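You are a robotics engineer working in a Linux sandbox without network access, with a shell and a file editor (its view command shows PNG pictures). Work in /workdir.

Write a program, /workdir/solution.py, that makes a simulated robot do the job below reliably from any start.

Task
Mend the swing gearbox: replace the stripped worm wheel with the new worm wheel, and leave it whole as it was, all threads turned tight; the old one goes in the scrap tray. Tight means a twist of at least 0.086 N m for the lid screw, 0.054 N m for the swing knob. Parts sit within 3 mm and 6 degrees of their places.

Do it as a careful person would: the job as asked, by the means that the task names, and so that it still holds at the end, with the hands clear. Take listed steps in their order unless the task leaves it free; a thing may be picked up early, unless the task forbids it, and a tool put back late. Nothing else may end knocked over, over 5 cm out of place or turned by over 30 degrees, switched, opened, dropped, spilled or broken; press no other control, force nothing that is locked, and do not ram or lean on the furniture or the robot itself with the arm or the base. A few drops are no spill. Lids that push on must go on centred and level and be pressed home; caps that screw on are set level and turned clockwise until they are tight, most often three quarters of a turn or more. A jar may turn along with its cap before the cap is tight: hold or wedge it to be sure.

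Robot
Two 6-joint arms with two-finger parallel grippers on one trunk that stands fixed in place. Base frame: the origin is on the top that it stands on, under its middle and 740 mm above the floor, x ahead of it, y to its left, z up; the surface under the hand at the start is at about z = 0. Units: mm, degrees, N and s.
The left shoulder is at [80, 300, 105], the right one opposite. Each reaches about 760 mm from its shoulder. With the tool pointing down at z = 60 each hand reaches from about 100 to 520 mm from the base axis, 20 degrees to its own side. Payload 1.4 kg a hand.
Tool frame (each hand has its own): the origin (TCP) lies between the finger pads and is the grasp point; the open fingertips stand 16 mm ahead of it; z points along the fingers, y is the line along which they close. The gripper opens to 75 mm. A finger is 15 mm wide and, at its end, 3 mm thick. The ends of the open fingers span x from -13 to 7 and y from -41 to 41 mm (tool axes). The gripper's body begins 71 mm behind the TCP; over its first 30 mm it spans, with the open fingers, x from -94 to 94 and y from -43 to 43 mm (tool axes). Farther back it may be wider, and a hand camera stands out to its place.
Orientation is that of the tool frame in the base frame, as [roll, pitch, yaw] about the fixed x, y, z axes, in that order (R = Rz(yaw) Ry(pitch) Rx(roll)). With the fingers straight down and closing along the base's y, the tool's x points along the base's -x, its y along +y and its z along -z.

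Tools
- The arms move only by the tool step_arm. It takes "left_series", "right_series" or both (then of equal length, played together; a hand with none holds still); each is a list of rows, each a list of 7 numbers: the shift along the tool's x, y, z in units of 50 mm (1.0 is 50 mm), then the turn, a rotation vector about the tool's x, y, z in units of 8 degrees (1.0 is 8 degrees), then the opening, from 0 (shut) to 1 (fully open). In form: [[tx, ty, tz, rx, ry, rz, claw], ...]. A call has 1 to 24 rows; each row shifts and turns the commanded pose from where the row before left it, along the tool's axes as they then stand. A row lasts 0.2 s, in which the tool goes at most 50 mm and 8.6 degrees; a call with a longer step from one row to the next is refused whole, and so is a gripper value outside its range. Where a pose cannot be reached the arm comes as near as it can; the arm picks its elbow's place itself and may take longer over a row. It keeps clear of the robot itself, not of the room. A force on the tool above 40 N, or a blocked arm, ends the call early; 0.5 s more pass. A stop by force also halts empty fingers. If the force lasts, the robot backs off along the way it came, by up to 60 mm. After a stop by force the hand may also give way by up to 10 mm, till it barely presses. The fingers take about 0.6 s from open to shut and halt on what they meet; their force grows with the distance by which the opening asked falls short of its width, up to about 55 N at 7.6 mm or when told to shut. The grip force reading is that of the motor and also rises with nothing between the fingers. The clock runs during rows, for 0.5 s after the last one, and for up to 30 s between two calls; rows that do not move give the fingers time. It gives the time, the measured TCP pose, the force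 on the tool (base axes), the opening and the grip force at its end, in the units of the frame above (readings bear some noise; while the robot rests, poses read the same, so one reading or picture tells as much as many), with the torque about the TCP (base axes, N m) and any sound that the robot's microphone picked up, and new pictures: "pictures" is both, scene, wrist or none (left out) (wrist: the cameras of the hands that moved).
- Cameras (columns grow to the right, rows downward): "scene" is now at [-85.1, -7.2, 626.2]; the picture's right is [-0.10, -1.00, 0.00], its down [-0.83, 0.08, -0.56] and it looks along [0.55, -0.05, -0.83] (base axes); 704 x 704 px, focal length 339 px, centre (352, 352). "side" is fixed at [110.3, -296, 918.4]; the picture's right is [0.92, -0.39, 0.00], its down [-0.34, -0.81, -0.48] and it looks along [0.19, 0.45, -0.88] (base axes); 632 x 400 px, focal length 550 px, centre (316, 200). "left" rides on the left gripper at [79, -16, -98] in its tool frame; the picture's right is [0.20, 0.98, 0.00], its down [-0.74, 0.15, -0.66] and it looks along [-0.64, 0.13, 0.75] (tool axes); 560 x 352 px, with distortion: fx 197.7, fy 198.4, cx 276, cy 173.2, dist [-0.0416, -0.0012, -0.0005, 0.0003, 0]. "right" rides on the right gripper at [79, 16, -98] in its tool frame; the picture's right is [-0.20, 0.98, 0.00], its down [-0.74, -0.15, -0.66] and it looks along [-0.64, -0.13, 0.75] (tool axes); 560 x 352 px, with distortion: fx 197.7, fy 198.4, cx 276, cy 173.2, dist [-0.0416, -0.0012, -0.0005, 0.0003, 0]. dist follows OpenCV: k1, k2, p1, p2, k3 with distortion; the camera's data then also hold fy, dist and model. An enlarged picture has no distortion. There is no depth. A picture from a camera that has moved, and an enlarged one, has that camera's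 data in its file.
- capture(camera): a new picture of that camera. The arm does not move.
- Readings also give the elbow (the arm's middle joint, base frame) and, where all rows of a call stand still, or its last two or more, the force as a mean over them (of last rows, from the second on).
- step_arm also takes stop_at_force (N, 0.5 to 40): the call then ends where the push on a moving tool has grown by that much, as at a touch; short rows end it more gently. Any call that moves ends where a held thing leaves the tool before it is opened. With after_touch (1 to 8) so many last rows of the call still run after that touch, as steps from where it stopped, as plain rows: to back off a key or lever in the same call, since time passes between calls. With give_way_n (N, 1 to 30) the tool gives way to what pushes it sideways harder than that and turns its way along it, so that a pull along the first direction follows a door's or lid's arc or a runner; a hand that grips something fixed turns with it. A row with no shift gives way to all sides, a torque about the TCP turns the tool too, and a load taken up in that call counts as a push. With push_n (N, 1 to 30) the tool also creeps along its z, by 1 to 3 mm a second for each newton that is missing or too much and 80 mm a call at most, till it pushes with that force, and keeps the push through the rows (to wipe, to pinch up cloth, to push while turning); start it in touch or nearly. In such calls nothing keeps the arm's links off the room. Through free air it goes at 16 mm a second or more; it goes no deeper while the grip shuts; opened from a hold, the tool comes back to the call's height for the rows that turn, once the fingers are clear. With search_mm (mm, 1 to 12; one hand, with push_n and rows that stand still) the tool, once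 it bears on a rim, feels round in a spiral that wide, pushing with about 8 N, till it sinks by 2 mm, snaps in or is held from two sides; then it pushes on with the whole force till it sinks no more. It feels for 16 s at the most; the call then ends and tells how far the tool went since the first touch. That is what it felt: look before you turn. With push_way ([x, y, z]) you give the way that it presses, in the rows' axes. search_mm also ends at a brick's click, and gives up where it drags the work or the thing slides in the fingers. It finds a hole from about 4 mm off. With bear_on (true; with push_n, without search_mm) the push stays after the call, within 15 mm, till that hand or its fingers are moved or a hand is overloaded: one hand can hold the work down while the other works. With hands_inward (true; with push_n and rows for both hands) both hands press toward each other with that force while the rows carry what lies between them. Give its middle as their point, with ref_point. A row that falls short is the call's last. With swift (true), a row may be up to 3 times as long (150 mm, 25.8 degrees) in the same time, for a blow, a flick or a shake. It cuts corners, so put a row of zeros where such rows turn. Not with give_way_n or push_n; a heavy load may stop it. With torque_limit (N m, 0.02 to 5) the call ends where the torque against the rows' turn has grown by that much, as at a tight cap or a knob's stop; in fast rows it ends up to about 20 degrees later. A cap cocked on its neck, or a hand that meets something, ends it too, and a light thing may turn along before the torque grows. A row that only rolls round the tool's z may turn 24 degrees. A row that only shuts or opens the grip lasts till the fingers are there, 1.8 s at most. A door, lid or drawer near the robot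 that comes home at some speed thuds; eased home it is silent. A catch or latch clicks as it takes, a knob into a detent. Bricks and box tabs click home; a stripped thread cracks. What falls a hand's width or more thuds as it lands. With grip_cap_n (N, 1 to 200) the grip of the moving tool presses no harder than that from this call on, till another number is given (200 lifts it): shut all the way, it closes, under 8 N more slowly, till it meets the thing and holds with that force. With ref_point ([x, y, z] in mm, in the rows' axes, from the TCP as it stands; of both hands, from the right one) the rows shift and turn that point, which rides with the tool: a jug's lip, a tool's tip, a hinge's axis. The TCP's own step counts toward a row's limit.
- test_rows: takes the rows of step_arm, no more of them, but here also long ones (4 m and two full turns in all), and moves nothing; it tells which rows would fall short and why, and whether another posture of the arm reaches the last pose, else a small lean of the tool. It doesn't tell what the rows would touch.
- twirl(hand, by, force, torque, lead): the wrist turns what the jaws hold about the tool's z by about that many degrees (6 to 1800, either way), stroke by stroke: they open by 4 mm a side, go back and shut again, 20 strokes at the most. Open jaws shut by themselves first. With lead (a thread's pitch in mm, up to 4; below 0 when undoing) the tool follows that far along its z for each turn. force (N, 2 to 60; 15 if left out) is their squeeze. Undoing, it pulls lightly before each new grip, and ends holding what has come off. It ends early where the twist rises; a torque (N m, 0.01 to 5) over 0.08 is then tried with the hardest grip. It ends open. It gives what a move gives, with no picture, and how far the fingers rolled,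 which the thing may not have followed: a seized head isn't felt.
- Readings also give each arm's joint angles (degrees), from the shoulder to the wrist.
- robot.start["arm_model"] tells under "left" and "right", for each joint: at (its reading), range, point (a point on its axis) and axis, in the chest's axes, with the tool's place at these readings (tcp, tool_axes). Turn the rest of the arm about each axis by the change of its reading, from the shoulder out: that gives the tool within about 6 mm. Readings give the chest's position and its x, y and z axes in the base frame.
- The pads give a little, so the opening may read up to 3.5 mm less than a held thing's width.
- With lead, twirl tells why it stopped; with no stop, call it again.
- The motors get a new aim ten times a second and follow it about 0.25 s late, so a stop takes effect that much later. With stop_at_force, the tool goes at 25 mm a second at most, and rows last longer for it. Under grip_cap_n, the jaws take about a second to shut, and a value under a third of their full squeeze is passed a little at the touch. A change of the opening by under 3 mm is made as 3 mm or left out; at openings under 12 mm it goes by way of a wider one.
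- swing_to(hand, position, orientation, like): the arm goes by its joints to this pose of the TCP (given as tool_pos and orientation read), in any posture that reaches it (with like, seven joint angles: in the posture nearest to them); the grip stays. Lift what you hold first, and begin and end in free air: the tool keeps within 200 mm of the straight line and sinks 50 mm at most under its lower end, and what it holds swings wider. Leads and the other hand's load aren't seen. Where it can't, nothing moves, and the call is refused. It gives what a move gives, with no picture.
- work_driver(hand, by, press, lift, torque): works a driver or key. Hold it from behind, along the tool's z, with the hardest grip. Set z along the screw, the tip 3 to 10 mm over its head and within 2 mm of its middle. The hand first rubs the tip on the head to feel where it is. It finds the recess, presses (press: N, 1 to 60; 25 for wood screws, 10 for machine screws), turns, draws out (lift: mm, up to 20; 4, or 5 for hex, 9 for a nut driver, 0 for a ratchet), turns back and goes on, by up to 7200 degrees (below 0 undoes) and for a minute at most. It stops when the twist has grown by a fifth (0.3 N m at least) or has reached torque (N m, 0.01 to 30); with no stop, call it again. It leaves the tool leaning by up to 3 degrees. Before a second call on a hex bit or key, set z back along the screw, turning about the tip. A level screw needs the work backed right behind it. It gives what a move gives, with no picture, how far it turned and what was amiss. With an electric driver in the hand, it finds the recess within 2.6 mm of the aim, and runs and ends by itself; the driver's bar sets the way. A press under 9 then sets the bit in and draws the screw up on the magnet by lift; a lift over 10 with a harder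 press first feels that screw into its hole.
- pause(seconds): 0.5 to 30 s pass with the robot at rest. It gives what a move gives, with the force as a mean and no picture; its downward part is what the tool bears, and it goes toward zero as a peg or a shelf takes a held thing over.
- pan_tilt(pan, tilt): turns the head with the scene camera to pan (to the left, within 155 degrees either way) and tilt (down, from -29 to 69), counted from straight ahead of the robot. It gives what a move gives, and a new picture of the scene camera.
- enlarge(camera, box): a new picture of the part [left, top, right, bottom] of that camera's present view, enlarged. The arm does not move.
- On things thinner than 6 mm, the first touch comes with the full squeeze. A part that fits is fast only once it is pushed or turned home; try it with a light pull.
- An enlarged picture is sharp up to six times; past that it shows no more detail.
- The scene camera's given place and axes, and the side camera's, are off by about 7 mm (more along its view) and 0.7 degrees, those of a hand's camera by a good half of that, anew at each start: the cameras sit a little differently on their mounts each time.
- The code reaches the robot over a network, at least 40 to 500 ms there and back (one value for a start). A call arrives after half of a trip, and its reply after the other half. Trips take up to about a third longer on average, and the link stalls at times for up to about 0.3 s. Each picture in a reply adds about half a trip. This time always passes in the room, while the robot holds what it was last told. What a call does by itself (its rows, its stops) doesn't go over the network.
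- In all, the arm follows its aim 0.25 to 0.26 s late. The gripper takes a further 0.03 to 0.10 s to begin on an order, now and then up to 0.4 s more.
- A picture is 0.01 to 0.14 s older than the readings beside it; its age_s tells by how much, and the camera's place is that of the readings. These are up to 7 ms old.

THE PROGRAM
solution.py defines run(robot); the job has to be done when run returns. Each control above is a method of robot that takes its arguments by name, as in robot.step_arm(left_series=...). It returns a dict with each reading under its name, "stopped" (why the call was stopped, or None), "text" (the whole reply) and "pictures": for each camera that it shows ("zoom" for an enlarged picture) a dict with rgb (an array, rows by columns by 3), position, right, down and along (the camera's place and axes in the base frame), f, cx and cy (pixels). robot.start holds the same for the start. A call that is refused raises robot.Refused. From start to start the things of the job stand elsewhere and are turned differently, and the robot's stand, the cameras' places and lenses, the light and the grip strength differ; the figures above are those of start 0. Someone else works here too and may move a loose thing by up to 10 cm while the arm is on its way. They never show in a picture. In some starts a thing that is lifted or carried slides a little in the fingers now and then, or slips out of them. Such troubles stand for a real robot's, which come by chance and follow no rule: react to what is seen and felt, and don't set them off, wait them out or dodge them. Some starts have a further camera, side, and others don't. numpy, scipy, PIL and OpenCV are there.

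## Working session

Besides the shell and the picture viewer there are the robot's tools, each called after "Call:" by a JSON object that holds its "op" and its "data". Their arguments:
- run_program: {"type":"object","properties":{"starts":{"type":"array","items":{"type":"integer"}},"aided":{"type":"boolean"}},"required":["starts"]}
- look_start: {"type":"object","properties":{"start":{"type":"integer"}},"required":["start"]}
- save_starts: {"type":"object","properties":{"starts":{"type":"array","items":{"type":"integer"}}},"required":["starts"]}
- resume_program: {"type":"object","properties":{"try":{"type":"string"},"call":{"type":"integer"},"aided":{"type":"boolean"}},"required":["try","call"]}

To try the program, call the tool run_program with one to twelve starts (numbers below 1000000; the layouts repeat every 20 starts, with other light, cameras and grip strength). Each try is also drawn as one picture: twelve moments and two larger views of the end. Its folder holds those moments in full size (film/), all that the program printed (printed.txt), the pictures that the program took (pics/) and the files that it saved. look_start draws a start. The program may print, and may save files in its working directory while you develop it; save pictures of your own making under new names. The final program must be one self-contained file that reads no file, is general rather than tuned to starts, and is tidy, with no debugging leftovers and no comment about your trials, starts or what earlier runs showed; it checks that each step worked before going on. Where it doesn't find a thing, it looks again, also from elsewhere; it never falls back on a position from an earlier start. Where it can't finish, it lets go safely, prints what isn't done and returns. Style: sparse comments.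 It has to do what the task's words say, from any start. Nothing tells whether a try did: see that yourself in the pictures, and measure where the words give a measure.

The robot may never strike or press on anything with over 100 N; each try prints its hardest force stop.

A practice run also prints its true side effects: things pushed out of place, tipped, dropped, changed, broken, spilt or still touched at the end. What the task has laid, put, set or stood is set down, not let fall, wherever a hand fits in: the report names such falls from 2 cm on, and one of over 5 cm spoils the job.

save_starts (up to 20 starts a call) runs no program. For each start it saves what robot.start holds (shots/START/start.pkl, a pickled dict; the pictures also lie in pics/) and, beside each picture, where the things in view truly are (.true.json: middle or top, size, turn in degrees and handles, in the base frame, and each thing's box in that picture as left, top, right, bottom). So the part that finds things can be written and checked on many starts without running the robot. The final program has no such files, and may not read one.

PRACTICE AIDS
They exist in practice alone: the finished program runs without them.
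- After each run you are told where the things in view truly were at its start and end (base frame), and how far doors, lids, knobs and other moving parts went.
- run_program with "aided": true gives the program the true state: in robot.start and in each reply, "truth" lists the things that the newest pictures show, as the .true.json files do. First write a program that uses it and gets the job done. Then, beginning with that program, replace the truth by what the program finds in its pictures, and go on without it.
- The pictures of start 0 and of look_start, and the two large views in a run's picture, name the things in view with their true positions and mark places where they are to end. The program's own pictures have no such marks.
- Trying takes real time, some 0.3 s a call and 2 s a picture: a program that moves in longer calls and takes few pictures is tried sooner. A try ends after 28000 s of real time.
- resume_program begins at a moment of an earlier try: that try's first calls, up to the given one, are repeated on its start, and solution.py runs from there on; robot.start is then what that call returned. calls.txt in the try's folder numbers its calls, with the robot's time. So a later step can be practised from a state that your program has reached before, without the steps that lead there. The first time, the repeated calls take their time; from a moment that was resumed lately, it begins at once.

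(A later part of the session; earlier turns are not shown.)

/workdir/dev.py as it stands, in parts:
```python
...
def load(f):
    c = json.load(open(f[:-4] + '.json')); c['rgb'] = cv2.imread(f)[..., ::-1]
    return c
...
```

```bash
cd /workdir && sed -n 1,300p job.py
```

```text
from survey import *
from devlog import err, mark  # dev


class Part:
    """A thing of the job: its looks, how it is gripped, and where it stands in the board's frame."""

    def __init__(self, name, shape, colour, half, width=0.0, grip=(0, 0, 0), force=25.0):
        self.name, self.shape, self.colour, self.half = name, shape, colour, vec(*half)
        self.width, self.grip, self.force = width, vec(*grip), force
        self.opening = min(width + 18, OPEN)
        self.round = half[0] == half[1]
        self.pose, self.seated, self.risen = None, False, 0.0

    def corners(self, T, margin=0.0):
        if self.round:
            return cube(apply(T, self.half[2] * UP), 0.8 * self.half + margin * vec(1, 1, 0))
        return apply(T, cube(self.half[2] * UP, self.half + margin * vec(1, 1, 0)))


class Threaded(Part):
    """A part that is turned: thread pitch and length in mm, and the twist that counts as tight."""

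    def __init__(self, *looks, pitch, length, torque):
        super().__init__(*looks)
        self.pitch, self.length, self.torque = pitch, length, torque
        self.strokes = int(np.ceil(2 * length / pitch))


def yaw_of(T):
    return np.degrees(np.arctan2(T[1, 0] - T[0, 1], T[0, 0] + T[1, 1]))


def tilt_of(T):
    return np.degrees(np.arccos(np.clip(T[2, 2], -1, 1)))


class Cell:
    """The two hands, the head, and what is known of the things on the board."""

    def __init__(self, robot):
        self.robot, self.head = robot, Head(robot)
        self.knob = Threaded("swing knob", knob(), "black", (11.2, 11.2, 13), 21.8, (0, 0, 29), 20,
                             pitch=0.95, length=6.0, torque=0.11)
        self.screw = Threaded("lid screw", screw(), None, (8.4, 8.4, 7.8), 15.7, (0, 0, 20), 40,
                              pitch=0.8, length=3.4, torque=0.15)
        self.lid = Part("lid", lid(), "slate", (52, 28, 10), 55.5, (-6, 0, 21), 30)
        self.old = Part("stripped worm wheel", wheel(), "wood", (16, 16, 10.4), 17.3, (0, 0, 27))
        self.new = Part("new worm wheel", wheel(), "white", (16, 16, 10.4), 17.3, (0, 0, 27))
        self.tray = Part("scrap tray", tray(), "red", (50, 37.5, 11))
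        self.parts = [self.knob, self.screw, self.lid, self.old, self.new, self.tray]
        self.box = np.eye(4)
        self.hands, self.hand, self.held, self.grasp = {}, None, None, None

    def seat(self, part):
        if part is self.lid:
            return self.box @ frame(LID_SEAT * UP, spin(90))
        if part is self.screw:
            return self.box @ frame((*POST, SCREW_SEAT + part.risen))
        return self.box @ frame((*SPINDLE, (KNOB_SEAT if part is self.knob else WHEEL_SEAT) + part.risen))

    def things(self, *but):
        return [(p.shape, p.pose) for p in self.parts if p.pose is not None and p not in but]

    def obstacles(self, *but):
        return bench().among(self.things(*but) + [(housing(), self.box)])

    # Looking

    def begin(self):
        if not self.head.find_board(self.robot.start["pictures"]["scene"]):
            raise Trouble("the board isn't in sight")
        self.hands = {side: Hand(self.robot, side, self.head.board) for side in ("right", "left")}
        for part in (self.knob, self.screw, self.lid, self.old):
            part.pose, part.seated = self.seat(part), True
        for part in (self.tray, self.new):
            self.spot(part)

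    def spot(self, part):
        """Find a loose thing with the head's camera."""
        part.pose = None
        view = self.head.overview()
        if part is self.tray:
            return self.spot_tray(view)
        for p, patch in patches(view, part.colour, BOARD_TOP + 1.3 * part.half[2], part.half[1], self.obstacles()):
            near = self.head.zoom(cube(p, part.half + 20))
            near.covers = self.things()
            yaws = [0] if part.round else patch[2] + 90 + vec(-6, 0, 6)
            T = slide(near, part.shape, [frame((*p[:2], BOARD_TOP), spin(a)) for a in yaws], 12, 1.5)[0]
            T, share, _ = fit(near, part.shape, T, (3, 3, 0.3, 0.3, 0.3, 0.1 if part.round else 4))
            log('spot', part.name, pr(T), share, err(part, T))
            keep(near, part.shape, T, 'spot ' + part.name)  # dev
            if share > 0.55:
                part.pose = T
                return
        raise Trouble("the %s isn't in sight" % part.name)

    def spot_tray(self, view):
        T, share = footprint(view, "red", self.tray.half)
        log('spot tray', pr(T), share, err(self.tray, T))
        self.tray.pose = T if share > 0.25 else None
        if self.tray.pose is None:
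            raise Trouble("the scrap tray isn't in sight")

    def sight(self):
        """Measure the hand's true pose."""
        view = self.hand.picture()
        before = self.hand.pose  # dev
        seen = self.hand.fix(view, self.things()) or self.hand.fix(view, self.things(), wide=True)
        log('  fix', self.hand.share, gap(self.hand.pose, before)[:3], pr(self.hand.pose))
        return seen

    def find(self, part, T, reach):
        """Pose of an upright part near T, and the share of its outline that shows there."""
        view = self.hand.close_up(part.corners(T, reach + 2))
        view.covers += self.things(part, self.lid if part is self.screw else None)
        step = 3.5 * np.linalg.norm(view.pose[:3, 3] - T[:3, 3]) / view.f[0]
        T = slide(view, part.shape, [T], reach, step)[0]
        T, share, _ = fit(view, part.shape, T, (1.5, 1.5, 0.3, 0.3, 0.3, 0.1 if part.round else 2))
        log('  find', part.name, pr(T), share, err(part, T))
        keep(view, part.shape, T, part.name)  # dev
        return T, share

    def look(self, part, reach=3.0):
        """Measure where a standing thing is, with the hand's camera."""
        if part.seated:
            return self.look_at_box()
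        T, share = self.find(part, part.pose, reach)
        part.pose = T if share > 0.5 else None
        if part.pose is None:
            raise Trouble("the %s isn't where it was" % part.name)

    def box_view(self):
        view = self.hand.close_up(cube(40 * UP, (30, 54, 12)))
        view.covers += self.things(self.lid)
        closed = self.lid.seated and self.held is not self.lid
        return (view, self.lid.shape, self.seat(self.lid)) if closed else (view, housing(), self.box)

    def look_at_box(self):
        """The gearbox has some play in its frame."""
        view, shape, T = self.box_view()
        S, share, _ = fit(view, shape, T, (0.8, 0.8, 0.2, 0.2, 0.2, 0.7), reach=8)
        log('  boxpose', share, pr(S), err(self.lid, S) if shape is self.lid.shape else '')
        keep(view, shape, S, 'boxpose')  # dev
        if share > 0.45:
            S = S @ inv(T) @ self.box
            self.box = frame(S[:3, 3] * (1, 1, 0), spin(yaw_of(S)))
            for part in self.parts:
                if part.seated and part is not self.held:
                    part.pose = self.seat(part)

    def box_rests(self, lift):
        """Whether the gearbox stayed in its frame while the held part rose by lift."""
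        view, shape, T = self.box_view()
        low = fit(view, shape, slide(view, shape, [T], 2, 0.4)[0], (0.5, 0.5, 0.1, 0.1, 0.1, 0.5), reach=4)
        high = fit(view, shape, raised(T, lift), (0.7, 0.7, 0.7, 1, 1, 0.5), reach=8)
        log('  rests', lift, low[1], high[1], err('housing'))
        keep(view, shape, low[0], 'rests')  # dev
        return low[1] > (0.55 if self.held is self.lid else high[1] - 0.05)

    def check_grasp(self):
        """See how the held part sits in the fingers."""
        hand, part = self.hand, self.held
        hand.settle()
        if abs(hand.width - part.width) > 2.5:
            raise Trouble("the %s has left the fingers" % part.name)
        T = hand.pose @ self.grasp
        view = hand.close_up(part.corners(T, 5))
        view.covers = view.covers[:1]
        fits = []
        for dz in (0, -2, -4):
            S = slide(view, part.shape, [raised(T, dz)], 4, 0.4)[0]
            S, share, _ = fit(view, part.shape, S, (1, 1, 0.7, *((1.5, 1.5, 0.1) if part.round else (0.3, 2, 0.5))))
            fits.append((share - 0.015 * np.linalg.norm(gap(S, T)[:3]), S))
        share, S = max(fits, key=lambda f: f[0])
        G = inv(hand.pose) @ S
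        log('  grasp', part.name, np.array([f[0] for f in fits]), gap(G, self.grasp)[:3], np.degrees(gap(G, self.grasp)[3:]), G[:3, 3], err(part, S))
        keep(view, part.shape, S, 'held ' + part.name)  # dev
        if share > 0.45:
            self.set_grasp(G)
            hand.off_centre = float(np.clip(G[1, 3], -1.2, 1.2))

    # Moving

    def stretch(self, side, *poses):
        far = [np.linalg.norm(T[:2, 3] - self.hands[side].base[:2]) for T in poses]
        return max(max(far), 570 - min(far))

    def hand_for(self, *poses, liked="right"):
        return min(self.hands, key=lambda side: max(self.stretch(side, *poses), 410) - (side == liked))

    def rest(self):
        hand = self.hand
        if hand is not None:
            out = 1 if hand.side == "left" else -1
            self.travel(inv(hand.board) @ down((200, 365 * out, 115), 25 * out))

    def use(self, side):
        if self.hand is not self.hands[side]:
            self.rest()
        hand = self.hand = self.hands[side]
        for p in ((-20, 150, 140), (-50, 110, 160), (20, 180, 130), (-30, 60, 170)):
            if hand.ready:
                return
            p = vec(*p) * (1, 1 if side == "left" else -1, 1)
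            hand.go(raised(hand.pose, max(0, p[2] - hand.pose[2, 3])), down(p, hand.bearing(p)))
            hand.ready = hand.calibrate() and hand.fix(hand.picture(), self.things(), wide=True)
            log('ready', side, hand.ready, pr(hand.pose), getattr(hand, 'share', None))
        if not hand.ready:
            raise Trouble("the %s hand's camera doesn't recognise the board" % side)

    def travel(self, goal, opening=None):
        """Go to goal over everything that stands on the board."""
        hand, start = self.hand, self.hand.pose
        hand.lag = hand.usual_lag
        hang = 16 if self.held is None else self.grasp[2, 3]
        top = hang + max([SPINDLE_TOP + 5] + [p.pose[2, 3] + 2 * p.half[2] for p in self.parts if p.pose is not None]) + 8
        if start[2, 3] < top - 2:
            hand.go(raised(start, top - start[2, 3]), step=12)
        hand.go(*[raised(goal, top - goal[2, 3])] * int(goal[2, 3] < top - 2), goal, opening=opening)

    def align(self, goal, tolerance, rise=10.0):
        hand = self.hand
        for n in range(7):
            hand.stroke(goal, rise)
            self.sight()
            miss = gap(goal, hand.pose)
            log('  align', miss[:3], np.degrees(miss[3:]))
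            if np.linalg.norm(miss[:2]) < tolerance * (1 + n / 6) and abs(miss[2]) < 2:
                return

    # Gripping

    def grip_pose(self, part, yaw, T=None):
        T = part.pose if T is None else T
        return down(apply(T, part.grip), yaw) @ frame((0, -self.hand.off_centre, 0))

    def best_yaw(self, part, T):
        hand, room = self.hand, self.obstacles(part)
        mid = hand.bearing(T[:3, 3])
        if part is self.lid:
            return yaw_of(T) + 180 * (hand.side == "left")

        def cost(roll):
            goal = self.grip_pose(part, mid + roll, T)
            tight = max(0, 7 - room.distance(apply(goal, finger_points(part.opening))).min())
            return tight + hand.strain(goal) + hand.strain(raised(goal, 35)) + abs(roll) / 90
        return mid + min(np.arange(-90, 91, 15), key=cost)

    def take(self, part, yaw=None):
        """Grip a standing part."""
        hand = self.hand
        yaw = self.best_yaw(part, part.pose) if yaw is None else yaw
        self.travel(raised(self.grip_pose(part, yaw), 32), part.opening)
        hand.anchor()
        self.sight()
        self.look(part, 8)
        for n in range(5):
            if not part.round:
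                yaw += wrap(2 * (yaw_of(part.pose) - yaw)) / 2
            hand.stroke(raised(self.grip_pose(part, yaw), 0 if n else 6), 15 if n else 10)
            self.sight()
            if n == 0 and not part.seated:
                self.look(part)
            miss = gap(self.grip_pose(part, yaw), hand.pose)
            log('  take', miss[:3], np.degrees(miss[3:]))
            if n and np.linalg.norm(miss[:2]) < 1.0 + 0.3 * n and abs(miss[2]) < 1.6:
                break
        self.clasp(part)

    def clasp(self, part, force=None):
        hand = self.hand
        hand.shut(force or part.force)
        log('  clasp', part.name, hand.width, hand.reply[hand.side + '_finger_force'], pr(hand.pose))
        if abs(hand.width - part.width) > 2.5:
            hand.release(part.opening)
            raise Trouble("the grip missed the " + part.name)
        T = inv(hand.pose) @ part.pose
        R = rot((0, np.arctan2(-T[0, 2], -T[2, 2]), 0)) @ FLIP @ spin(180 * (not part.round and T[0, 0] > 0))
        self.held, part.pose = part, None
        self.set_grasp(frame((T[0, 3], hand.off_centre, T[2, 3]), R))

    def set_grasp(self, G):
        self.grasp = G
        self.hand.load = [(self.held.shape, G)]

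    @property
    def carried(self):
        return self.hand.pose @ self.grasp

    def let_go(self):
        part, T = self.held, self.carried
        part.pose, self.held = self.seat(part) if part.seated else frame(T[:3, 3], spin(yaw_of(T))), None
        self.hand.release(part.opening)

    def bare_board(self):
        """Cells of the board, and whether one of the cameras sees them bare."""
        bare = False
        for view in (self.head.overview(), self.hand.picture()):
            X, rgb = top_view(view, BOARD_TOP, (-72, 163), (-246, 247), 2.0)
```

```bash
cd /workdir && sed -n 300,600p job.py
```

```text
            X, rgb = top_view(view, BOARD_TOP, (-72, 163), (-246, 247), 2.0)
            bare |= shades(rgb)["wood"]
        return X, cv2.morphologyEx(bare.astype(np.uint8), cv2.MORPH_CLOSE, np.ones((3, 3))) > 0

    def free_spot(self, *parts, near=(0, 0)):
        """A pose on the board for the last of the parts, in easy reach, that leaves room for the others."""
        hand, (X, bare), spots = self.hand, self.bare_board(), []
        middles = X[8:-8:4, 8:-8:4].reshape(-1, 3)
        for part in parts:
            taken = self.obstacles(*parts).among(spots).distance(X + 5 * UP) < 0
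            clear = [2 * cv2.distanceTransform(m.astype(np.uint8), cv2.DIST_L2, 5) for m in (~taken, bare & ~taken)]
            half = part.half * (1, 1, 0)
            foot = np.column_stack([grid(1, 0.2), np.zeros(121)]) * half * (0.8 if part.round else 1)
            rolls = (0,) if part.round else (-30, 0, 30, 60)
            poses = [frame(p, spin(hand.bearing(p) + 180 * (hand.side == "left") + roll)) for p in middles for roll in rolls]
            points = np.array([apply(T, foot)[:, :2] for T in poses])
            cells = np.clip(np.rint((points - X[0, 0, :2]) / 2).astype(int), 0, np.array(bare.shape) - 1)
            known, seen = (c[cells[..., 0], cells[..., 1]].min(1) for c in clear)
            outside = np.maximum(np.abs(points - (45, 10)) - (108, 220), 0).max((1, 2))
            middle = points.mean(1)
            reach = np.linalg.norm(middle - hand.base[:2], axis=1)
            cost = (2 * np.maximum(0, 34 - known) + np.maximum(0, 28 - seen) + 3 * outside
                    + np.maximum(0, np.abs(reach - 290) - 60) / 3 + np.linalg.norm(middle - near, axis=1) / 15)
            k = cost.argmin()
            log('free spot', part.name, pr(poses[k]), cost[k], known[k], seen[k], reach[k])
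            spots.append((part.shape, poses[k]))
        T = spots[-1][1]
        return frame(T[:3, 3], spin(self.best_yaw(part, T))) if part.round else T

    def put(self, T):
        """Set the held part down at T."""
        hand, part = self.hand, self.held
        self.travel(raised(T @ inv(self.grasp), 25))
        hand.anchor()
        self.sight()
        self.check_grasp()
        goal = T @ inv(self.grasp)
        hand.stroke(raised(goal, 5), 10)
        self.sight()
        hand.sink(raised(hand.pose, goal[2, 3] - hand.pose[2, 3] - 3.5))
        log('  put', pr(self.carried))
        self.let_go()
        part.pose[2, 3] = T[2, 3]
        hand.go(raised(hand.pose, 32), step=10)
        self.sight()
        self.look(part, 5)

    def draw_out(self, *lifts):
        """Lift the held part straight out of its seat, and see that the gearbox stays behind."""
        hand, start = self.hand, self.hand.pose
        for dz in lifts:
            hand.lift(raised(start, dz))
            self.sight()
            if not self.box_rests(hand.pose[2, 3] - start[2, 3]):
                hand.go(raised(start, -2), step=2)
                raise Trouble("the %s doesn't come off the gearbox" % self.held.name)
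        self.held.seated = False

    def over_seat(self, yaw, z):
        """Tool pose that has the held part over its seat, with its foot at height z."""
        return frame((*self.seat(self.held)[:2, 3], z), spin(yaw)) @ inv(self.grasp)

    def thread_on(self, yaw, mouth, depth, tolerance):
        """Lower the held part over the spindle, whose tip it meets with its foot at height mouth."""
        hand = self.hand
        self.travel(self.over_seat(yaw, mouth + 20))
        hand.anchor()
        for aside in ((0, 0), (0, 0), (1.3, 0), (-1.3, 0), (0, 1.2), (0, -1.2)):
            self.sight()
            self.look_at_box()
            self.check_grasp()
            aside = frame((*aside, 0))
            self.align(self.over_seat(yaw, mouth + 4) @ aside, tolerance)
            hand.sink(self.over_seat(yaw, mouth - depth - 2) @ aside, 2)
            log('  thread on', pr(self.carried), err(self.held, self.carried))
            if self.carried[2, 3] < mouth - depth + 2:
                return
            hand.go(self.over_seat(yaw, mouth + 20), step=4)
        raise Trouble("the %s doesn't go over the spindle" % self.held.name)

    # Threads

    def turn(self, by, dz=0.0, **options):
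        """Turn the held part about its upright axis."""
        hand, C = self.hand, frame(self.carried[:3, 3] * (1, 1, 0))
        T, n = hand.pose, int(np.ceil(abs(by) / 7.6))
        return hand.follow([C @ frame(dz * t * UP, spin(by * t)) @ inv(C) @ T for t in np.arange(1, n + 1) / n], **options)

    def grip_thread(self, part, roll, force=None):
        """Take a new grip on a part that sits on its thread, with the wrist rolled so far."""
        yaw = self.hand.bearing(self.seat(part)[:3, 3]) + roll
        if self.held is not part:
            return self.take(part, yaw)
        self.let_go()
        goal = self.grip_pose(part, yaw)
        self.hand.go(raised(goal, 8))
        self.hand.stroke(goal, 6)
        self.clasp(part, force)

    def loosen(self, part):
        """Undo a thread. One that was put back at its very start comes free only after a turn inward."""
        strokes = int(np.ceil(2 * (part.length - part.risen) / part.pitch)) + 1
        if part.risen == part.length:
            self.grip_thread(part, -30)
            self.turn(-50, -1)
            self.turn(160, -0.5)
            strokes = 4
        for n in range(strokes):
            self.grip_thread(part, -90, 32)
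            rise = min(part.pitch / 2, part.length - part.risen)
            self.turn(180, rise)
            part.risen = min(part.risen + part.pitch / 2, part.length)
            log('  undo', n, pr(self.carried), self.hand.reply[self.hand.side + '_ft_torque'])

    def tighten(self, part):
        """Turn a thread home by half turns, till the twist rises twice in a row."""
        hand, firm = self.hand, 0
        for n in range(part.strokes + 10):
            if n or self.held is not part:
                self.grip_thread(part, 90, part.force + 4 * max(0, n - part.strokes - 1))
            stopped = self.turn(-180, -part.pitch / 2 - 0.5, torque_limit=part.torque)
            turned = hand.bearing(self.carried[:3, 3]) + 90 - hand.split(hand.pose)[3]
            part.risen = max(0.0, part.risen - part.pitch * turned / 360)
            log('  tighten', n, stopped, turned, part.risen, pr(self.carried), hand.reply[hand.side + '_ft_torque'], err(part, self.seat(part), True))
            firm = firm + 1 if stopped and (not firm or turned < 70) else int(stopped)
            if firm == 2:
                break
        self.let_go()
        hand.go(raised(hand.pose, 25), step=8)
        if firm < 2:
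            raise Trouble("the %s doesn't come tight" % part.name)
        part.risen = 0.0
        self.sight()
        self.look_at_box()
        T, share = self.find(part, self.seat(part), 5)
        log('  tight', gap(T, self.seat(part))[:3], share)

    # The job's steps; each may be called again after a mishap

    def fetch(self, part, goal, liked="right"):
        """Take a part with a hand that also reaches goal."""
        if self.held is part:
            return
        if part.pose is None:
            self.rest()
            self.spot(part)
        self.use(self.hand_for(part.pose, goal, liked=liked))
        self.take(part)

    def knob_off(self):
        if self.knob.seated:
            self.use(self.hand_for(self.box))
            self.loosen(self.knob)
            self.draw_out(8, 20)
        if self.held is self.knob:
            self.put(self.free_spot(self.lid, self.knob))

    def lid_off(self):
        if self.lid.seated:
            self.loosen(self.screw)
            self.let_go()
            self.take(self.lid)
            self.screw.pose, self.screw.seated = None, False
            try:
                self.draw_out(44)
            except Trouble:
                self.screw.pose, self.screw.seated = self.seat(self.screw), True
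                raise
        if self.held is self.lid:
            self.put(self.free_spot(self.lid))

    def old_out(self):
        old, tray = self.old, self.tray
        if tray.pose is None:
            self.rest()
            self.spot(tray)
        self.fetch(old, tray.pose, self.hand.side)
        if old.seated:
            self.draw_out(9, 50)
        yaw = self.best_yaw(old, raised(tray.pose, 4))
        self.travel(frame((*tray.pose[:2, 3], 70), spin(yaw)) @ inv(self.grasp))
        self.sight()
        self.spot_tray(self.hand.picture())
        self.put(frame((*tray.pose[:2, 3], BOARD_TOP + 4), spin(yaw)))

    def new_in(self):
        new = self.new
        self.fetch(new, self.box, self.hand.side)
        hand = self.hand
        yaw = self.best_yaw(new, raised(self.seat(new), 45))
        self.thread_on(yaw, SPINDLE_TOP, 7, 0.9)
        new.seated = True
        hand.sink(self.over_seat(yaw, WHEEL_SEAT - 5))
        log('  home', pr(self.carried), err(new, self.carried))
        self.let_go()
        hand.go(raised(hand.pose, 40), step=8)
        self.sight()
        self.look_at_box()
        T, share = self.find(new, self.seat(new), 5)
        log('  seated', gap(T, self.seat(new))[:3], share)

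    def screw_in_lid(self):
        """Where the screw's head shows on the held lid."""
        self.hand.load = []
        T, share = self.find(self.screw, self.carried @ frame((POST[1], 0, 20.2)), 5)
        self.set_grasp(self.grasp)
        return apply(inv(self.carried), T[:3, 3]), share

    def lid_on(self):
        lid, screw = self.lid, self.screw
        self.fetch(lid, self.box)
        hand, yaw = self.hand, yaw_of(self.seat(lid))
        self.travel(self.over_seat(yaw, 84))
        hand.anchor()
        self.sight()
        self.look_at_box()
        self.check_grasp()
        self.align(self.over_seat(yaw, 55), 1.3)
        for _ in range(5):
            self.check_grasp()
            before = self.screw_in_lid()
            self.align(self.over_seat(yaw, 45), 0.5)
            hand.sink(self.over_seat(yaw, 36), 2)
            after = self.screw_in_lid()
            log('  lid', pr(self.carried), before, after, err(screw, self.carried @ frame((POST[1], 0, 20.2))))
            if np.linalg.norm(after[0] - before[0]) < 1.5 and self.carried[2, 3] < 39:
                break
            hand.lift(self.over_seat(yaw, 55))
            self.sight()
        else:
            raise Trouble("the lid's screw doesn't find its hole")
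        hand.sink(self.over_seat(yaw, LID_SEAT - 4), 2)
        log('  home', pr(self.carried), err(lid, self.carried))
        lid.seated = screw.seated = True
        self.let_go()
        screw.pose = self.seat(screw)

    def screw_tight(self):
        self.tighten(self.screw)

    def knob_on(self):
        knob = self.knob
        if not knob.seated:
            self.fetch(knob, self.box)
            self.thread_on(self.hand.bearing(self.seat(knob)[:3, 3]) + 90, SPINDLE_TOP, 5.5, 0.6)
            knob.seated = True
        self.tighten(knob)

    def recover(self):
        hand, part = self.hand, self.held
        if part is not None and abs(hand.width - part.width) > 2.5:
            self.held, hand.load = None, []
            part.pose = self.seat(part) if part.seated else None
        elif part is not None and part.seated:
            self.let_go()

    def mend(self, first=0):
        steps = [self.knob_off, self.lid_off, self.old_out, self.new_in, self.lid_on, self.screw_tight, self.knob_on]
        for step in steps[first:]:
            mark(step.__name__, self)  # dev
            for attempt in range(3):
                try:
                    step()
                    break
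                except Trouble as trouble:
                    log('TROUBLE', step.__name__, trouble)
                    mark('trouble', self)  # dev
                    self.recover()
            else:
                raise Trouble("gave up")
        self.rest()
```

```bash
cd /workdir && cat survey.py loose.py dev.py devlog.py solution.py drops.py t24.py
```

```text
from arm import *

AREA = (-190, 240), (-380, 380)


def balance(rgb):
    """Gains that undo a camera's brightness and colour cast, judged by the board's wood."""
    r, g, b = np.moveaxis(rgb + 1.0, -1, 0)
    wood = (b < 0.75 * r) & (g > 0.66 * r) & (g < 0.92 * r) & (r > 60)
    if wood.sum() < 100:
        return np.ones(3)
    return vec(200, 160, 110) / np.median(rgb[wood & (r >= np.percentile(r[wood], 25))], 0)


def shades(rgb):
    """Masks of the colours that the job's things have, in a balanced picture."""
    r, g, b = np.moveaxis(rgb + 1.0, -1, 0)
    g, b = g / r, b / r
    grey = (np.abs(g - 1.02) < 0.11) & (b > 0.8)
    return {"wood": (np.abs(g - 0.8) < 0.11) & (b < 0.75) & (r > 55),
            "table": (g > 1.09) & (b > 0.97) & (b < g + 0.02) & (r > 50),
            "red": (g < 0.58) & (b < 0.58) & (b > 0.72 * g) & (r > 55),
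            "white": grey & (r > 175),
            "slate": (np.abs(g - 1.05) < 0.08) & (b > g + 0.02) & (r > 62) & (r < 175),
            "black": (b > 0.75) & (r < 68)}


def top_view(view, z, x, y, step):
    """The picture laid out on a level plane, and the places of its cells."""
    X = np.stack(np.meshgrid(np.arange(*x, step), np.arange(*y, step), [z], indexing="ij"), -1)[:, :, 0]
    rgb = view.sample(view.image, view.project(X))
    return X, rgb * balance(rgb)


def outline(X, mask):
    """Middle, size and yaw of the largest patch, with its longer side as y."""
    n, labels, stats, _ = cv2.connectedComponentsWithStats(mask.astype(np.uint8))
    if n < 2:
        return None
    middle, size, yaw = cv2.minAreaRect(X[labels == 1 + stats[1:, 4].argmax()][:, :2].astype(np.float32))
    return vec(*middle), sorted(size), wrap(2 * (yaw + 90 * (size[0] > size[1]))) / 2


def board_in(view):
    """Rough pose of the board in a picture from the head."""
    X, rgb = top_view(view, BOARD_TOP, (50, 620), (-550, 550), 2.5)
    patch = outline(X, cv2.morphologyEx(shades(rgb)["wood"].astype(np.uint8), cv2.MORPH_OPEN, np.ones((3, 3))))
    if patch is None or not 200 < patch[1][0] < 290:
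        return None
    T = frame((*patch[0], 0), spin(patch[2])) @ frame((-45, 0, 0))
    T = slide(view, landmarks(), [T], max(12, (520 - patch[1][1]) / 2), 3)[0]
    return fit(view, landmarks(), T, (8, 8, 8, 0.7, 0.7, 2))[0]


def patches(view, colour, z, radius, hidden):
    """Middles of the patches of a colour and about that radius, best first."""
    step = 2.0
    X, rgb = top_view(view, z, *AREA, step)
    mask = (shades(rgb)[colour] & (hidden.distance(X) > 0)).astype(np.float32)
    r = np.hypot(*np.ogrid[-50:51, -50:51]) * step
    disc, ring = r < radius, (r > 1.25 * radius) & (r < 1.25 * radius + 8)
    score = cv2.filter2D(mask, -1, disc / disc.sum() - 0.8 * ring / ring.sum())
    found = []
    while len(found) < 4 and score.max() > 0.2:
        p = X.reshape(-1, 3)[score.argmax()]
        near = np.linalg.norm(X - p, axis=2) < 2 * radius
        found.append((p, outline(X, near & (mask > 0))))
        score[near] = 0
    return found


def footprint(view, colour, half):
    """Pose of a coloured box that stands on the board, and the share of it that shows."""
    step, layers = 2.0, []
    for z in (BOARD_TOP + 2 * half[2] - 2, BOARD_TOP):
        X, rgb = top_view(view, z, *AREA, step)
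        shade = shades(rgb)
        layers.append(1.0 * shade[colour] - (shade["wood"] | shade["table"]))
    evidence = np.where(layers[0] > 0, layers[1] > 0, layers[0])
    cells, found = grid(80, step)[:, ::-1], []
    for yaw in range(-90, 90, 3):
        out = (np.abs(cells @ spin(yaw)[:2, :2]) - half[:2]).max(1).reshape(81, 81)
        inner = np.clip(0.5 - out / step, 0, 1)
        score = cv2.filter2D(evidence, -1, 2 * inner - (out < 12), borderType=cv2.BORDER_CONSTANT)
        i, j = np.unravel_index(score.argmax(), score.shape)
        share = (np.pad(evidence, 40)[i:i + 81, j:j + 81] * inner).sum() / inner.sum()
        found.append((score[i, j], frame(X[i, j], spin(yaw)), share))
    return max(found, key=lambda f: f[0])[1:]


class Head:
    """The scene camera, placed in the board's frame by what it sees of the board."""

    def __init__(self, robot):
        self.robot, self.board, self.wide = robot, None, None

    def find_board(self, picture):
        wide = View(picture)
        T = board_in(wide)
        if T is None:
            return False
        wide.pose = inv(T) @ wide.told
        self.wide = wide
        view = self.zoom(cube((45, 0, 12), (130, 260, 0)))
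        S, share, _ = fit(view, bench(), np.eye(4), (3, 3, 3, 0.5, 0.5, 0.5))
        log('board', share)
        if share < 0.55:
            return False
        wide.pose = inv(S) @ wide.pose
        R = spin(np.degrees(rotvec(wide.told[:3, :3] @ wide.pose[:3, :3].T)[2]))
        self.board = frame((wide.told[:3, 3] - R @ wide.pose[:3, 3]) * [1, 1, 0], R)
        return True

    def overview(self):
        return self.zoom(cube((25, 0, 12), (200, 370, 0)))

    def zoom(self, X):
        view = View(self.robot.enlarge(camera="scene", box=zoom_box(self.wide, X))["pictures"]["zoom"])
        view.pose = self.wide.pose @ inv(self.wide.told) @ view.told
        return view
from survey import *


def likeness(rgb, colour):
    """From -1 to 1, how much each pixel of a balanced picture looks like a colour."""
    def ramp(v, no, yes):
        return np.clip((v - no) / (yes - no), 0, 1)
    r, g, b = np.moveaxis(rgb + 1.0, -1, 0)
    g, b = g / r, b / r
    neutral = ramp(b, 0.68, 0.82) * ramp(g - b, 0.2, 0.12) * ramp(g, 1.11, 1.07)
    if colour == "white":
        return neutral * (1 + ramp(r, 130, 240)) * ramp(r, 50, 100) - 1
    if colour == "black":
        return ramp(r, 85, 58) * (1.4 + 0.6 * neutral) * ramp(g, 0.5, 0.65) - 1
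    if colour == "slate":
        return ramp(g, 1.13, 1.09) * ramp(g, 0.6, 0.7) * ramp(r, 150, 120) * (1 + ramp(b - g, -0.01, 0.04) * ramp(r, 50, 70)) - 1
    return ramp(g, 0.6, 0.68) * (1.2 * ramp(b, 0.54, 0.49) + 0.8 * ramp(r + 400 * b, 390, 340)) * ramp(b, 0.7, 0.6) - 1


def facing(view, p, reach, step):
    """A square of points round p that faces the camera."""
    ray = unit(p - view.pose[:3, 3])
    right = unit(np.cross(view.pose[:3, 1], ray))
    n = int(reach / step)
    g = np.arange(-n, n + 1) * step
    return p + g[None, :, None] * right + g[:, None, None] * np.cross(ray, right)


def attitudes(part):
    """Rotations in which a fallen part may lie, each with a small bonus if a flat top bears it so."""
    if not part.round:
        tilts = [(a, b) for a in (-32, -24, -16, -8, 0, 8, 16, 24, 32) for b in (-16, -8, 0, 8, 16)]
        return [(spin(yaw) @ rot(np.radians([a, b, 0])), 0.02 * (a == b == 0)) for yaw in range(0, 360, 10) for a, b in tilts]
    return [(spin(yaw) @ rot(vec(0, np.radians(tilt), 0)), 0.04 * (tilt in part.rests))
            for tilt in sorted({*range(0, 181, 12), *part.rests})
            for yaw in np.linspace(0, 360, 1 + int(30 * np.sin(np.radians(tilt))), endpoint=False)]


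def settle(part, R, eye, p, room):
    """Pose on the ray from eye through p at which a part, turned by R, comes to lie on something."""
    middle = R @ (part.half[2] * UP)
    skin = part.shape.skin @ R.T - middle
    places = eye + (p - eye) * ((np.arange(6, 85, 0.7) - eye[2]) / (p - eye)[2])[:, None]
    overlap = np.clip(0.3 - room.distance(places[:, None] + skin), 0, 2).sum(1)
    return frame(places[(places[:, 2] + K * overlap).argmin()] - middle, R)


def templates(part, T, eye, points):
    """The part's outline and its bore at T, as masks over a square of points."""
    o, n = apply(inv(T), eye), len(points)
    rays = apply(inv(T), points.reshape(-1, 3)) - o
    hole = np.zeros(n * n, bool)
    for centre, r, side in part.shape.bores:
        if (o - centre)[2] * side > 0:
            hole |= np.linalg.norm(o + rays * (centre - o)[2] / rays[:, 2:] - centre, axis=1) < r
    return [m.reshape(n, n).astype(np.float32) for m in (part.shape.hides(o, o + 2 * rays), hole)]


def locate(view, part, p, room, turns):
    """Best pose of a part that lies near p in one of the given attitudes, and how well it matches."""
    eye, size = view.pose[:3, 3], np.linalg.norm(part.half)
    step = size / 22
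    wide, narrow = facing(view, p, 1.35 * size + 14, step), facing(view, p, 1.1 * size, step)
    rgb = view.sample(cv2.GaussianBlur(view.image, (0, 0), 1.0), view.project(wide)) * view.gains
    body = likeness(rgb, part.colour).astype(np.float32)
    shown = np.median(rgb[..., 0][body > 0.3]) if (body > 0.3).any() else 100.0
    dark = np.clip(2.5 * (0.9 - rgb[..., 0] / shown), 0, 1).astype(np.float32)
    n, rough = len(narrow), []
    for R, bonus in turns:
        inside, hole = templates(part, frame(p - R @ (part.half[2] * UP), R), eye, narrow)
        ring, rim = (cv2.dilate(m, np.ones((5, 5))) - m for m in (inside, hole))
        score = cv2.matchTemplate(body, inside - hole - 0.5 * ring, cv2.TM_CCORR) * step ** 2 / part.area + bonus
        if hole.any():
            weight = 0.3 * min(1, hole.sum() * step ** 2 / 25)
            score += weight * (cv2.matchTemplate(dark, hole / hole.sum() - rim / rim.sum(), cv2.TM_CCORR) - 0.2)
        i, j = np.unravel_index(score.argmax(), score.shape)
        rough.append((score[i, j], R, wide[i + n // 2, j + n // 2]))
    fine = []
    for score, R, q in sorted(rough, key=lambda f: -f[0])[:30]:
        spread = (1.5, 1.5, 1.5, 3, 3, 0.1) if part.round else (5, 5, 5, 4, 4, 4)
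        T, share, _ = fit(view, part.shape, settle(part, R, eye, q, room), spread, reach=6 if part.round else 14)
        amount = visible_edges(view, part.shape, T)[0][:, 12].sum() / part.shape.rows[:, 12].sum()
        fine.append((score + W * amount * (share - 0.4), T, score, amount * (share - 0.4)))
    score, T,a,b = max(fine, key=lambda f: f[0])
    return score, settle(part, T[:3, :3], eye, apply(T, part.half[2] * UP), room) if part.round else T, a,b
W=1;K=1.0
from models import *
import json, re
from devlog import *
np.set_printoptions(precision=2, suppress=True, linewidth=200)
def canvas(view, scale=2):
    return cv2.resize(np.clip(255*(view.rgb[..., ::-1]/255.)**0.7,0,255).astype(np.uint8), None, fx=scale, fy=scale, interpolation=cv2.INTER_CUBIC)
def draw(view, shape, T, scale=2, im=None, col=(0,255,0)):
    if im is None: im = canvas(view, scale)
    rows, u, n = visible_edges(view, shape, T)
    for p in u:
        cv2.circle(im, (int((p[0]*scale-0.5)*8), int((p[1]*scale-0.5)*8)), 5, col, -1, cv2.LINE_AA, 3)
    return im
def load(f):
    c = json.load(open(f[:-4] + '.json')); c['rgb'] = cv2.imread(f)[..., ::-1]
    return c
def show(r,h,tag=''):
    print(tag,'t',r['time'],r[h+'_tool_pos'],r[h+'_orientation'],'F',r[h+'_contact_force'],'T',r[h+'_ft_torque'],'w',r[h+'_width'],r[h+'_finger_force'],'q',r[h+'_joint angles'],r['stopped'] or '')
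def extra(r):
    keys=('left_','right_','chest','time','head','pictures')
    return ' | '.join(l for l in r['text'].split('\n') if not l.startswith(keys))
def pr(T):
    return f"{T[:3,3]} lean {np.degrees(T[:2,2]*np.sign(T[2,2]))} yaw {np.degrees(np.arctan2(-T[0,1],T[1,1])):.1f}"
import pickle, os
class Counted:
    """dev wrapper: counts calls for checkpoints"""
    def __init__(self, robot, n=0):
        self._r=robot; self.n=n; self.start=robot.start; self.Refused=robot.Refused; self.truth={t['name']:t for t in robot.start.get('truth') or []}; self.seen={}; self.last=0; self.cell=None; L.robot=self
    def __getattr__(self, k):
        if k.startswith('_'): raise AttributeError(k)
        f=getattr(self._r,k)
        def g(**a):
            self.n+=1
            r=f(**a)
            if isinstance(r,dict):
                if r.get('truth') and r.get('pictures'):
                    self.truth.update({t['name']:t for t in r['truth']}); self.last=self.n; self.seen.update({t['name']:self.n for t in r['truth']})
                e=' '.join(l for l in extra(r).split(' | ') if 'joints allow' not in l and not l.startswith(('truth','stopped')) and l.strip())
                e=re.sub(r'stops so far: \d+','',e).strip()
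                if k!='enlarge' and k!='capture' and (e or r.get('stopped')): log('   >>',k,(r.get('stopped') or '')[:75],e[:120])
            return r
        return g
    def __getstate__(self): return {'n':self.n,'start':self.start,'truth':self.truth,'seen':{},'last':0,'cell':None}
    def __setstate__(self,d): self.__dict__.update(d)
def ckpt(robot,name,obj):
    pickle.dump((robot,obj),open(f'ck_{name}.pkl','wb')); log(f'[ckpt {name} call {robot.n}]')
def restore(real,path):
    robot,obj=pickle.load(open('/workdir/runs/'+path,'rb')); robot._r=real; robot.Refused=real.Refused; L.robot=robot; robot.cell=obj; robot.seen={}; robot.last=0
    return robot,obj

def truth(c,*names):
    """true places, relative to the true board"""
    h=c.hand; T={t['name']:t for t in c.robot.capture(camera='scene')['truth']}
    T.update({t['name']:t for t in c.robot.capture(camera=h.side)['truth']} if h else {})
    G=np.array(T['gearbox board']['centre'])-[45,0,13]
    log('TRUTH',*[f"{n[-9:]} {np.array(t['centre'])-G} y{t['yaw']:.0f} t{t['tilt']};" for n,t in T.items() if 'centre' in t and any(k in n for k in names)])
def ft(h):
    r=h.reply; s=h.side
    return f"w {h.width} F {r[s+'_contact_force']} T {r[s+'_ft_torque']}"
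def rejoin(real,path,n):
    """restore a checkpoint, then take up the readings of a later call"""
    robot,c=restore(real,path); robot.n=n; h=c.hand
    h.command=None; h.note(real.start); h.command=h.read
    return robot,c
def shot(c,X,name,shape=None,T=None):
    v=c.hand.close_up(X); keep(v,shape or Shape(),np.eye(4) if T is None else T,name); return v
import numpy as np
np.set_printoptions(precision=2, suppress=True, linewidth=200)
class L:
    robot=None; file=None
def log(*a):
    if L.file is None: L.file=open('log.txt','a',buffering=1)
    n=getattr(L.robot,'n','')
    print(n,*[(f'{x:.2f}' if isinstance(x,float) else x) for x in a],file=L.file)

def pr(T):
    return f"{T[:3,3]} lean {np.degrees(T[:2,2]*np.sign(T[2,2]))} yaw {np.degrees(np.arctan2(-T[0,1],T[1,1])):.1f}"
def keep(view,shape,T,name):
    import dev, cv2, os, pickle
    os.makedirs('fit',exist_ok=True); n=getattr(L.robot,'n',0); name=name.replace(' ','_')
    cv2.imwrite(f'fit/{n:04d}_{name}.jpg',dev.draw(view,shape,T,1))
    import copy
    v=copy.copy(view); v.slopes={}; v.image=v.level=None; v.rgb=cv2.imencode('.png',view.rgb)[1]
    pickle.dump((v,T),open(f'fit/{n:04d}_{name}.pkl','wb'))
def revive(f):
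    import cv2, pickle
    v,T=pickle.load(open(f,'rb')); v.rgb=cv2.imdecode(v.rgb,1); v.image=v.rgb.astype(np.float32); v.level=cv2.GaussianBlur(v.image,(0,0),2.5)+12
    return v,T
MID={'swing knob':13,'lid screw':1.9,'lid':10.2,'stripped worm wheel':10.4,'new worm wheel':10.4,'scrap tray':11}
def err(part,T=None,fresh=False):
    """true minus estimated place (aided runs only)"""
    r=L.robot
    if not getattr(r,'truth',None): return ''
    if fresh: r.capture(camera=r.cell.hand.side)
    G=np.array(r.truth['gearbox board']['centre'])-[45,0,13]
    if part=='housing':
        t=r.truth['gearbox housing']; return f"| housing {np.array(t['centre'])-G-[0,7,40]} t{t['tilt']}"
    n='gearbox lid' if part.name=='lid' else part.name
    t=r.truth.get(n)
    if t is None or r.seen.get(n)!=r.last: return '| unseen'
    return f"| err {(np.array(t['centre'])-G-T[:3,3]-T[:3,2]*MID[part.name]).round(1)} y{t['yaw']:.0f} t{t['tilt']}"
def mark(name,c):
    import dev
    r=L.robot; log('==',name,'t',c.hand.reply['time'] if c.hand else 0)
    dev.ckpt(r,f'{r.n:04d}_{name}',c)
import sys
sys.path.insert(0,'/workdir')
import cv2; cv2.setNumThreads(1)
from job import *
from dev import *
import copy
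def slim(view):
    v=copy.copy(view); v.slopes={}; v.image=v.level=None; v.rgb=cv2.imencode('.png',view.rgb)[1]; return v
def run(real):
    robot=Counted(real); c=Cell(robot); robot.cell=c
    rng=np.random.default_rng(int(abs(real.start['pictures']['scene']['position'][0]*1000)))
    try:
        try: c.begin()
        except Trouble as t: log('TROUBLE',t)
        pickle.dump(slim(c.head.overview()),open('ref.pkl','wb'))
        mark('knob_off',c); c.knob_off(); mark('lid_off',c); c.lid_off(); mark('drops',c)
    except Trouble as t:
        print('FAILED',t); log('FAILED',t); return
    for part,goal in ((c.old,c.tray.pose),(c.new,c.seat(c.new)),(c.knob,c.seat(c.knob)),(c.lid,c.seat(c.lid))):
        try:
            if part.pose is None: continue
            p0=part.pose[:3,3].copy()
            c.fetch(part,goal,c.hand.side)
            if part.seated: c.draw_out(9,50)
            h=c.hand; t=rng.uniform(0.1,0.8) if part is not c.lid else rng.uniform(0,0.6)
            d=(goal[:3,3]-p0)*(1,1,0)
            T=h.pose.copy(); T[2,3]=(80 if rng.random()<0.75 else 80*part.seated+45)+c.grasp[2,3]
            if part is c.old: T[2,3]=80+c.grasp[2,3]
            if T[2,3]<100: t=0.0
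            h.go(T); A=frame(d*t)@T; h.go(A); c.held=None; h.load=[]
            log('drop',part.name,pr(h.pose))
            try: h.go(frame(unit(d)*25)@A,step=12,opening=part.opening+10)
            except Trouble as e: log('stop',e)
            h.anchor(); h.go(raised(h.pose,15)); c.sight(); hv=h.picture()
            c.rest()
            ov=c.head.overview(); robot.capture(camera='scene')
            tr=dict(robot.truth); G=np.array(tr['gearbox board']['centre'])-[45,0,13]
            n='gearbox lid' if part.name=='lid' else part.name
            p=np.array(tr[n]['centre'])-G
            log('LANDED',part.name,p,tr[n]['yaw'],tr[n]['tilt'],robot.seen.get(n)==robot.last,'from',p-A[:3,3], *([np.array(tr['lid screw']['centre'])-G,tr['lid screw']['tilt']] if part is c.lid else []))
            z=c.head.zoom(cube(p+rng.normal(0,3,3),part.half+20))
            pickle.dump(dict(part=part.name,ov=slim(ov),zoom=slim(z),hand=slim(hv),truth=tr,G=G,box=c.box,wide=slim(c.head.wide),poses={q.name:q.pose for q in c.parts}),open(f'drop_{part.name.split()[0]}.pkl','wb'))
            cv2.imwrite(f'drop_{part.name.split()[0]}.png',z.rgb[...,::-1])
        except Trouble as t:
            log('TROUBLE',part.name,t); c.recover()
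from dev import *
from job import *
import glob
def fat(v):
    v.rgb=cv2.imdecode(v.rgb,1); v.image=v.rgb.astype(np.float32); v.level=cv2.GaussianBlur(v.image,(0,0),2.5)+12; return v
def drop(s,p):
    f=f'/workdir/runs/043_start{s}/drop_{p}.pkl'
    if not os.path.exists(f): return None
    d=pickle.load(open(f,'rb'))
    for k in ('ov','zoom','hand','wide'): fat(d[k])
    n='gearbox lid' if p=='lid' else d['part']; t=d['truth'][n]; d['p']=np.array(t['centre'])-d['G']; d['tilt']=t['tilt']; d['yaw']=t['yaw']
    return d
STARTS=(0,1,5,7,9,12,13,15,16,17,18,19)
from drops import *
import loose, sys, time
from loose import *
from mont import mont
c=Cell(None)
c.knob.rests,c.old.rests,c.new.rests=(0,90,180),(0,117,180),(0,117,180); c.old.colour='brass'
c.knob.area,c.old.area,c.new.area,c.lid.area=520,800,800,6500
ims=[]
rng=np.random.default_rng(0)
for p,part in (('stripped',c.old),('new',c.new),('swing',c.knob),('lid',c.lid)):
    if p not in sys.argv: continue
    for s in STARTS:
        d=drop(s,p)
        if d is None: continue
        v=d['zoom']; ov=d['ov']; X=top_view(ov,12,(-70,160),(-240,240),3.0)[0]; v.gains=balance(ov.sample(ov.image,ov.project(X))); v.covers=[]
        room=bench().among([(ground(),np.eye(4)),(housing(),d['box']),(c.tray.shape,d['poses']['scrap tray'])])
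        t0=time.time(); sc,T,s1,s2=locate(v,part,d['p']+rng.normal(0,3,3),room,attitudes(part))
        e=d['p']-apply(T,part.half[2]*UP)
        print(p,s,e.round(0),d['tilt'],round(tilt_of(T)),'' if part.round else round(wrap(d['yaw']+180-yaw_of(T))),f'{s1:.2f} {s2:.3f} {time.time()-t0:.0f}s')
        im=draw(v,part.shape,T,1); r=100 if part.round else 220; u=v.project(d['p']).astype(int).clip(r,704-r)
        ev=((likeness(v.image*v.gains,part.colour)+1)*127).astype(np.uint8)
        ims+=[cv2.resize(a[u[1]-r:u[1]+r,u[0]-r:u[0]+r],(200,200),interpolation=cv2.INTER_AREA) for a in (im,np.dstack([ev]*3))]
mont(ims,'/tmp/m.png',8,1.0)
```

```bash
cd /workdir && python3 - <<'E'
import json,glob
for s in (5,):
    t=json.load(open(glob.glob(f'shots/{s}/pics/*scene.true.json')[0]))
    t=t if isinstance(t,list) else t.get('things',t)
    for x in t:
        if 'wheel' in x['name'] or 'board' in x['name']: print(s,x['name'],x.get('centre'),x.get('tilt'))
E
for d in runs/042_*; do echo $d $(grep -h "  tighten" $d/log.txt | awk '{s+=$5; if($4=="True"){c++; if(c%2==0){printf "total %.0f n %d last %.0f; ", s, $3, $5; s=0}}}'); done; grep -h "  tight " runs/042_*/log.txt | head -14; cat mont.py
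```

```text
5 new worm wheel [186.0, 71.0, 18.0] 42
5 gearbox board [315.0, 5.0, 13.0] 0
runs/042_start0
runs/042_start1
runs/042_start10 total 1433 n 9 last 5;
runs/042_start11 total 1453 n 9 last 14; total 2159 n 13 last 3;
runs/042_start13
runs/042_start14 total 1454 n 9 last 4; total 2152 n 13 last 3;
runs/042_start2 total 1450 n 9 last 13; total 2151 n 13 last 4;
runs/042_start3
runs/042_start4 total 1455 n 9 last 4; total 2152 n 13 last 3;
runs/042_start6 total 1450 n 9 last 5; total 2159 n 13 last 4;
runs/042_start8 total 1452 n 9 last 4; total 2155 n 13 last 2;
runs/042_start9
521   tight [0.29 0.13 0.19] 0.44
552   tight [0.45 1.11 0.09] 0.43
703   tight [-0.22  0.42 -0.18] 0.90
599   tight [-0.13  0.2  -0.23] 0.52
766   tight [-0.26  0.37 -0.5 ] 0.88
582   tight [ 0.69  0.11 -0.18] 0.44
745   tight [-0.07  0.51 -0.06] 0.91
516   tight [-0.31  0.22 -0.23] 0.52
681   tight [ 0.02  1.51 -0.25] 0.92
552   tight [0.25 0.19 0.11] 0.51
711   tight [-0.02  0.37 -0.28] 0.93
505   tight [-0.21  0.41 -0.23] 0.41
656   tight [-0.51  0.5  -0.58] 0.87
import sys, cv2, numpy as np
def mont(files,out,cols=2,scale=1.0,label=True):
    ims=[cv2.imread(f) if isinstance(f,str) else f for f in files]
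    ims=[cv2.resize(i,None,fx=scale,fy=scale,interpolation=cv2.INTER_AREA if scale<1 else cv2.INTER_CUBIC) for i in ims]
    H=max(i.shape[0] for i in ims);W=max(i.shape[1] for i in ims)
    rows=(len(ims)+cols-1)//cols
    g=np.zeros((rows*H,cols*W,3),np.uint8)
    for k,i in enumerate(ims):
        y,x=k//cols*H,k%cols*W
        g[y:y+i.shape[0],x:x+i.shape[1]]=i
        if label and isinstance(files[k],str): cv2.putText(g,files[k].split('/')[-1][:-4],(x+3,y+14),0,0.45,(0,255,255),1)
    cv2.imwrite(out,g)
if __name__=='__main__':
    mont(sys.argv[4:],sys.argv[1],int(sys.argv[2]),float(sys.argv[3]))
```

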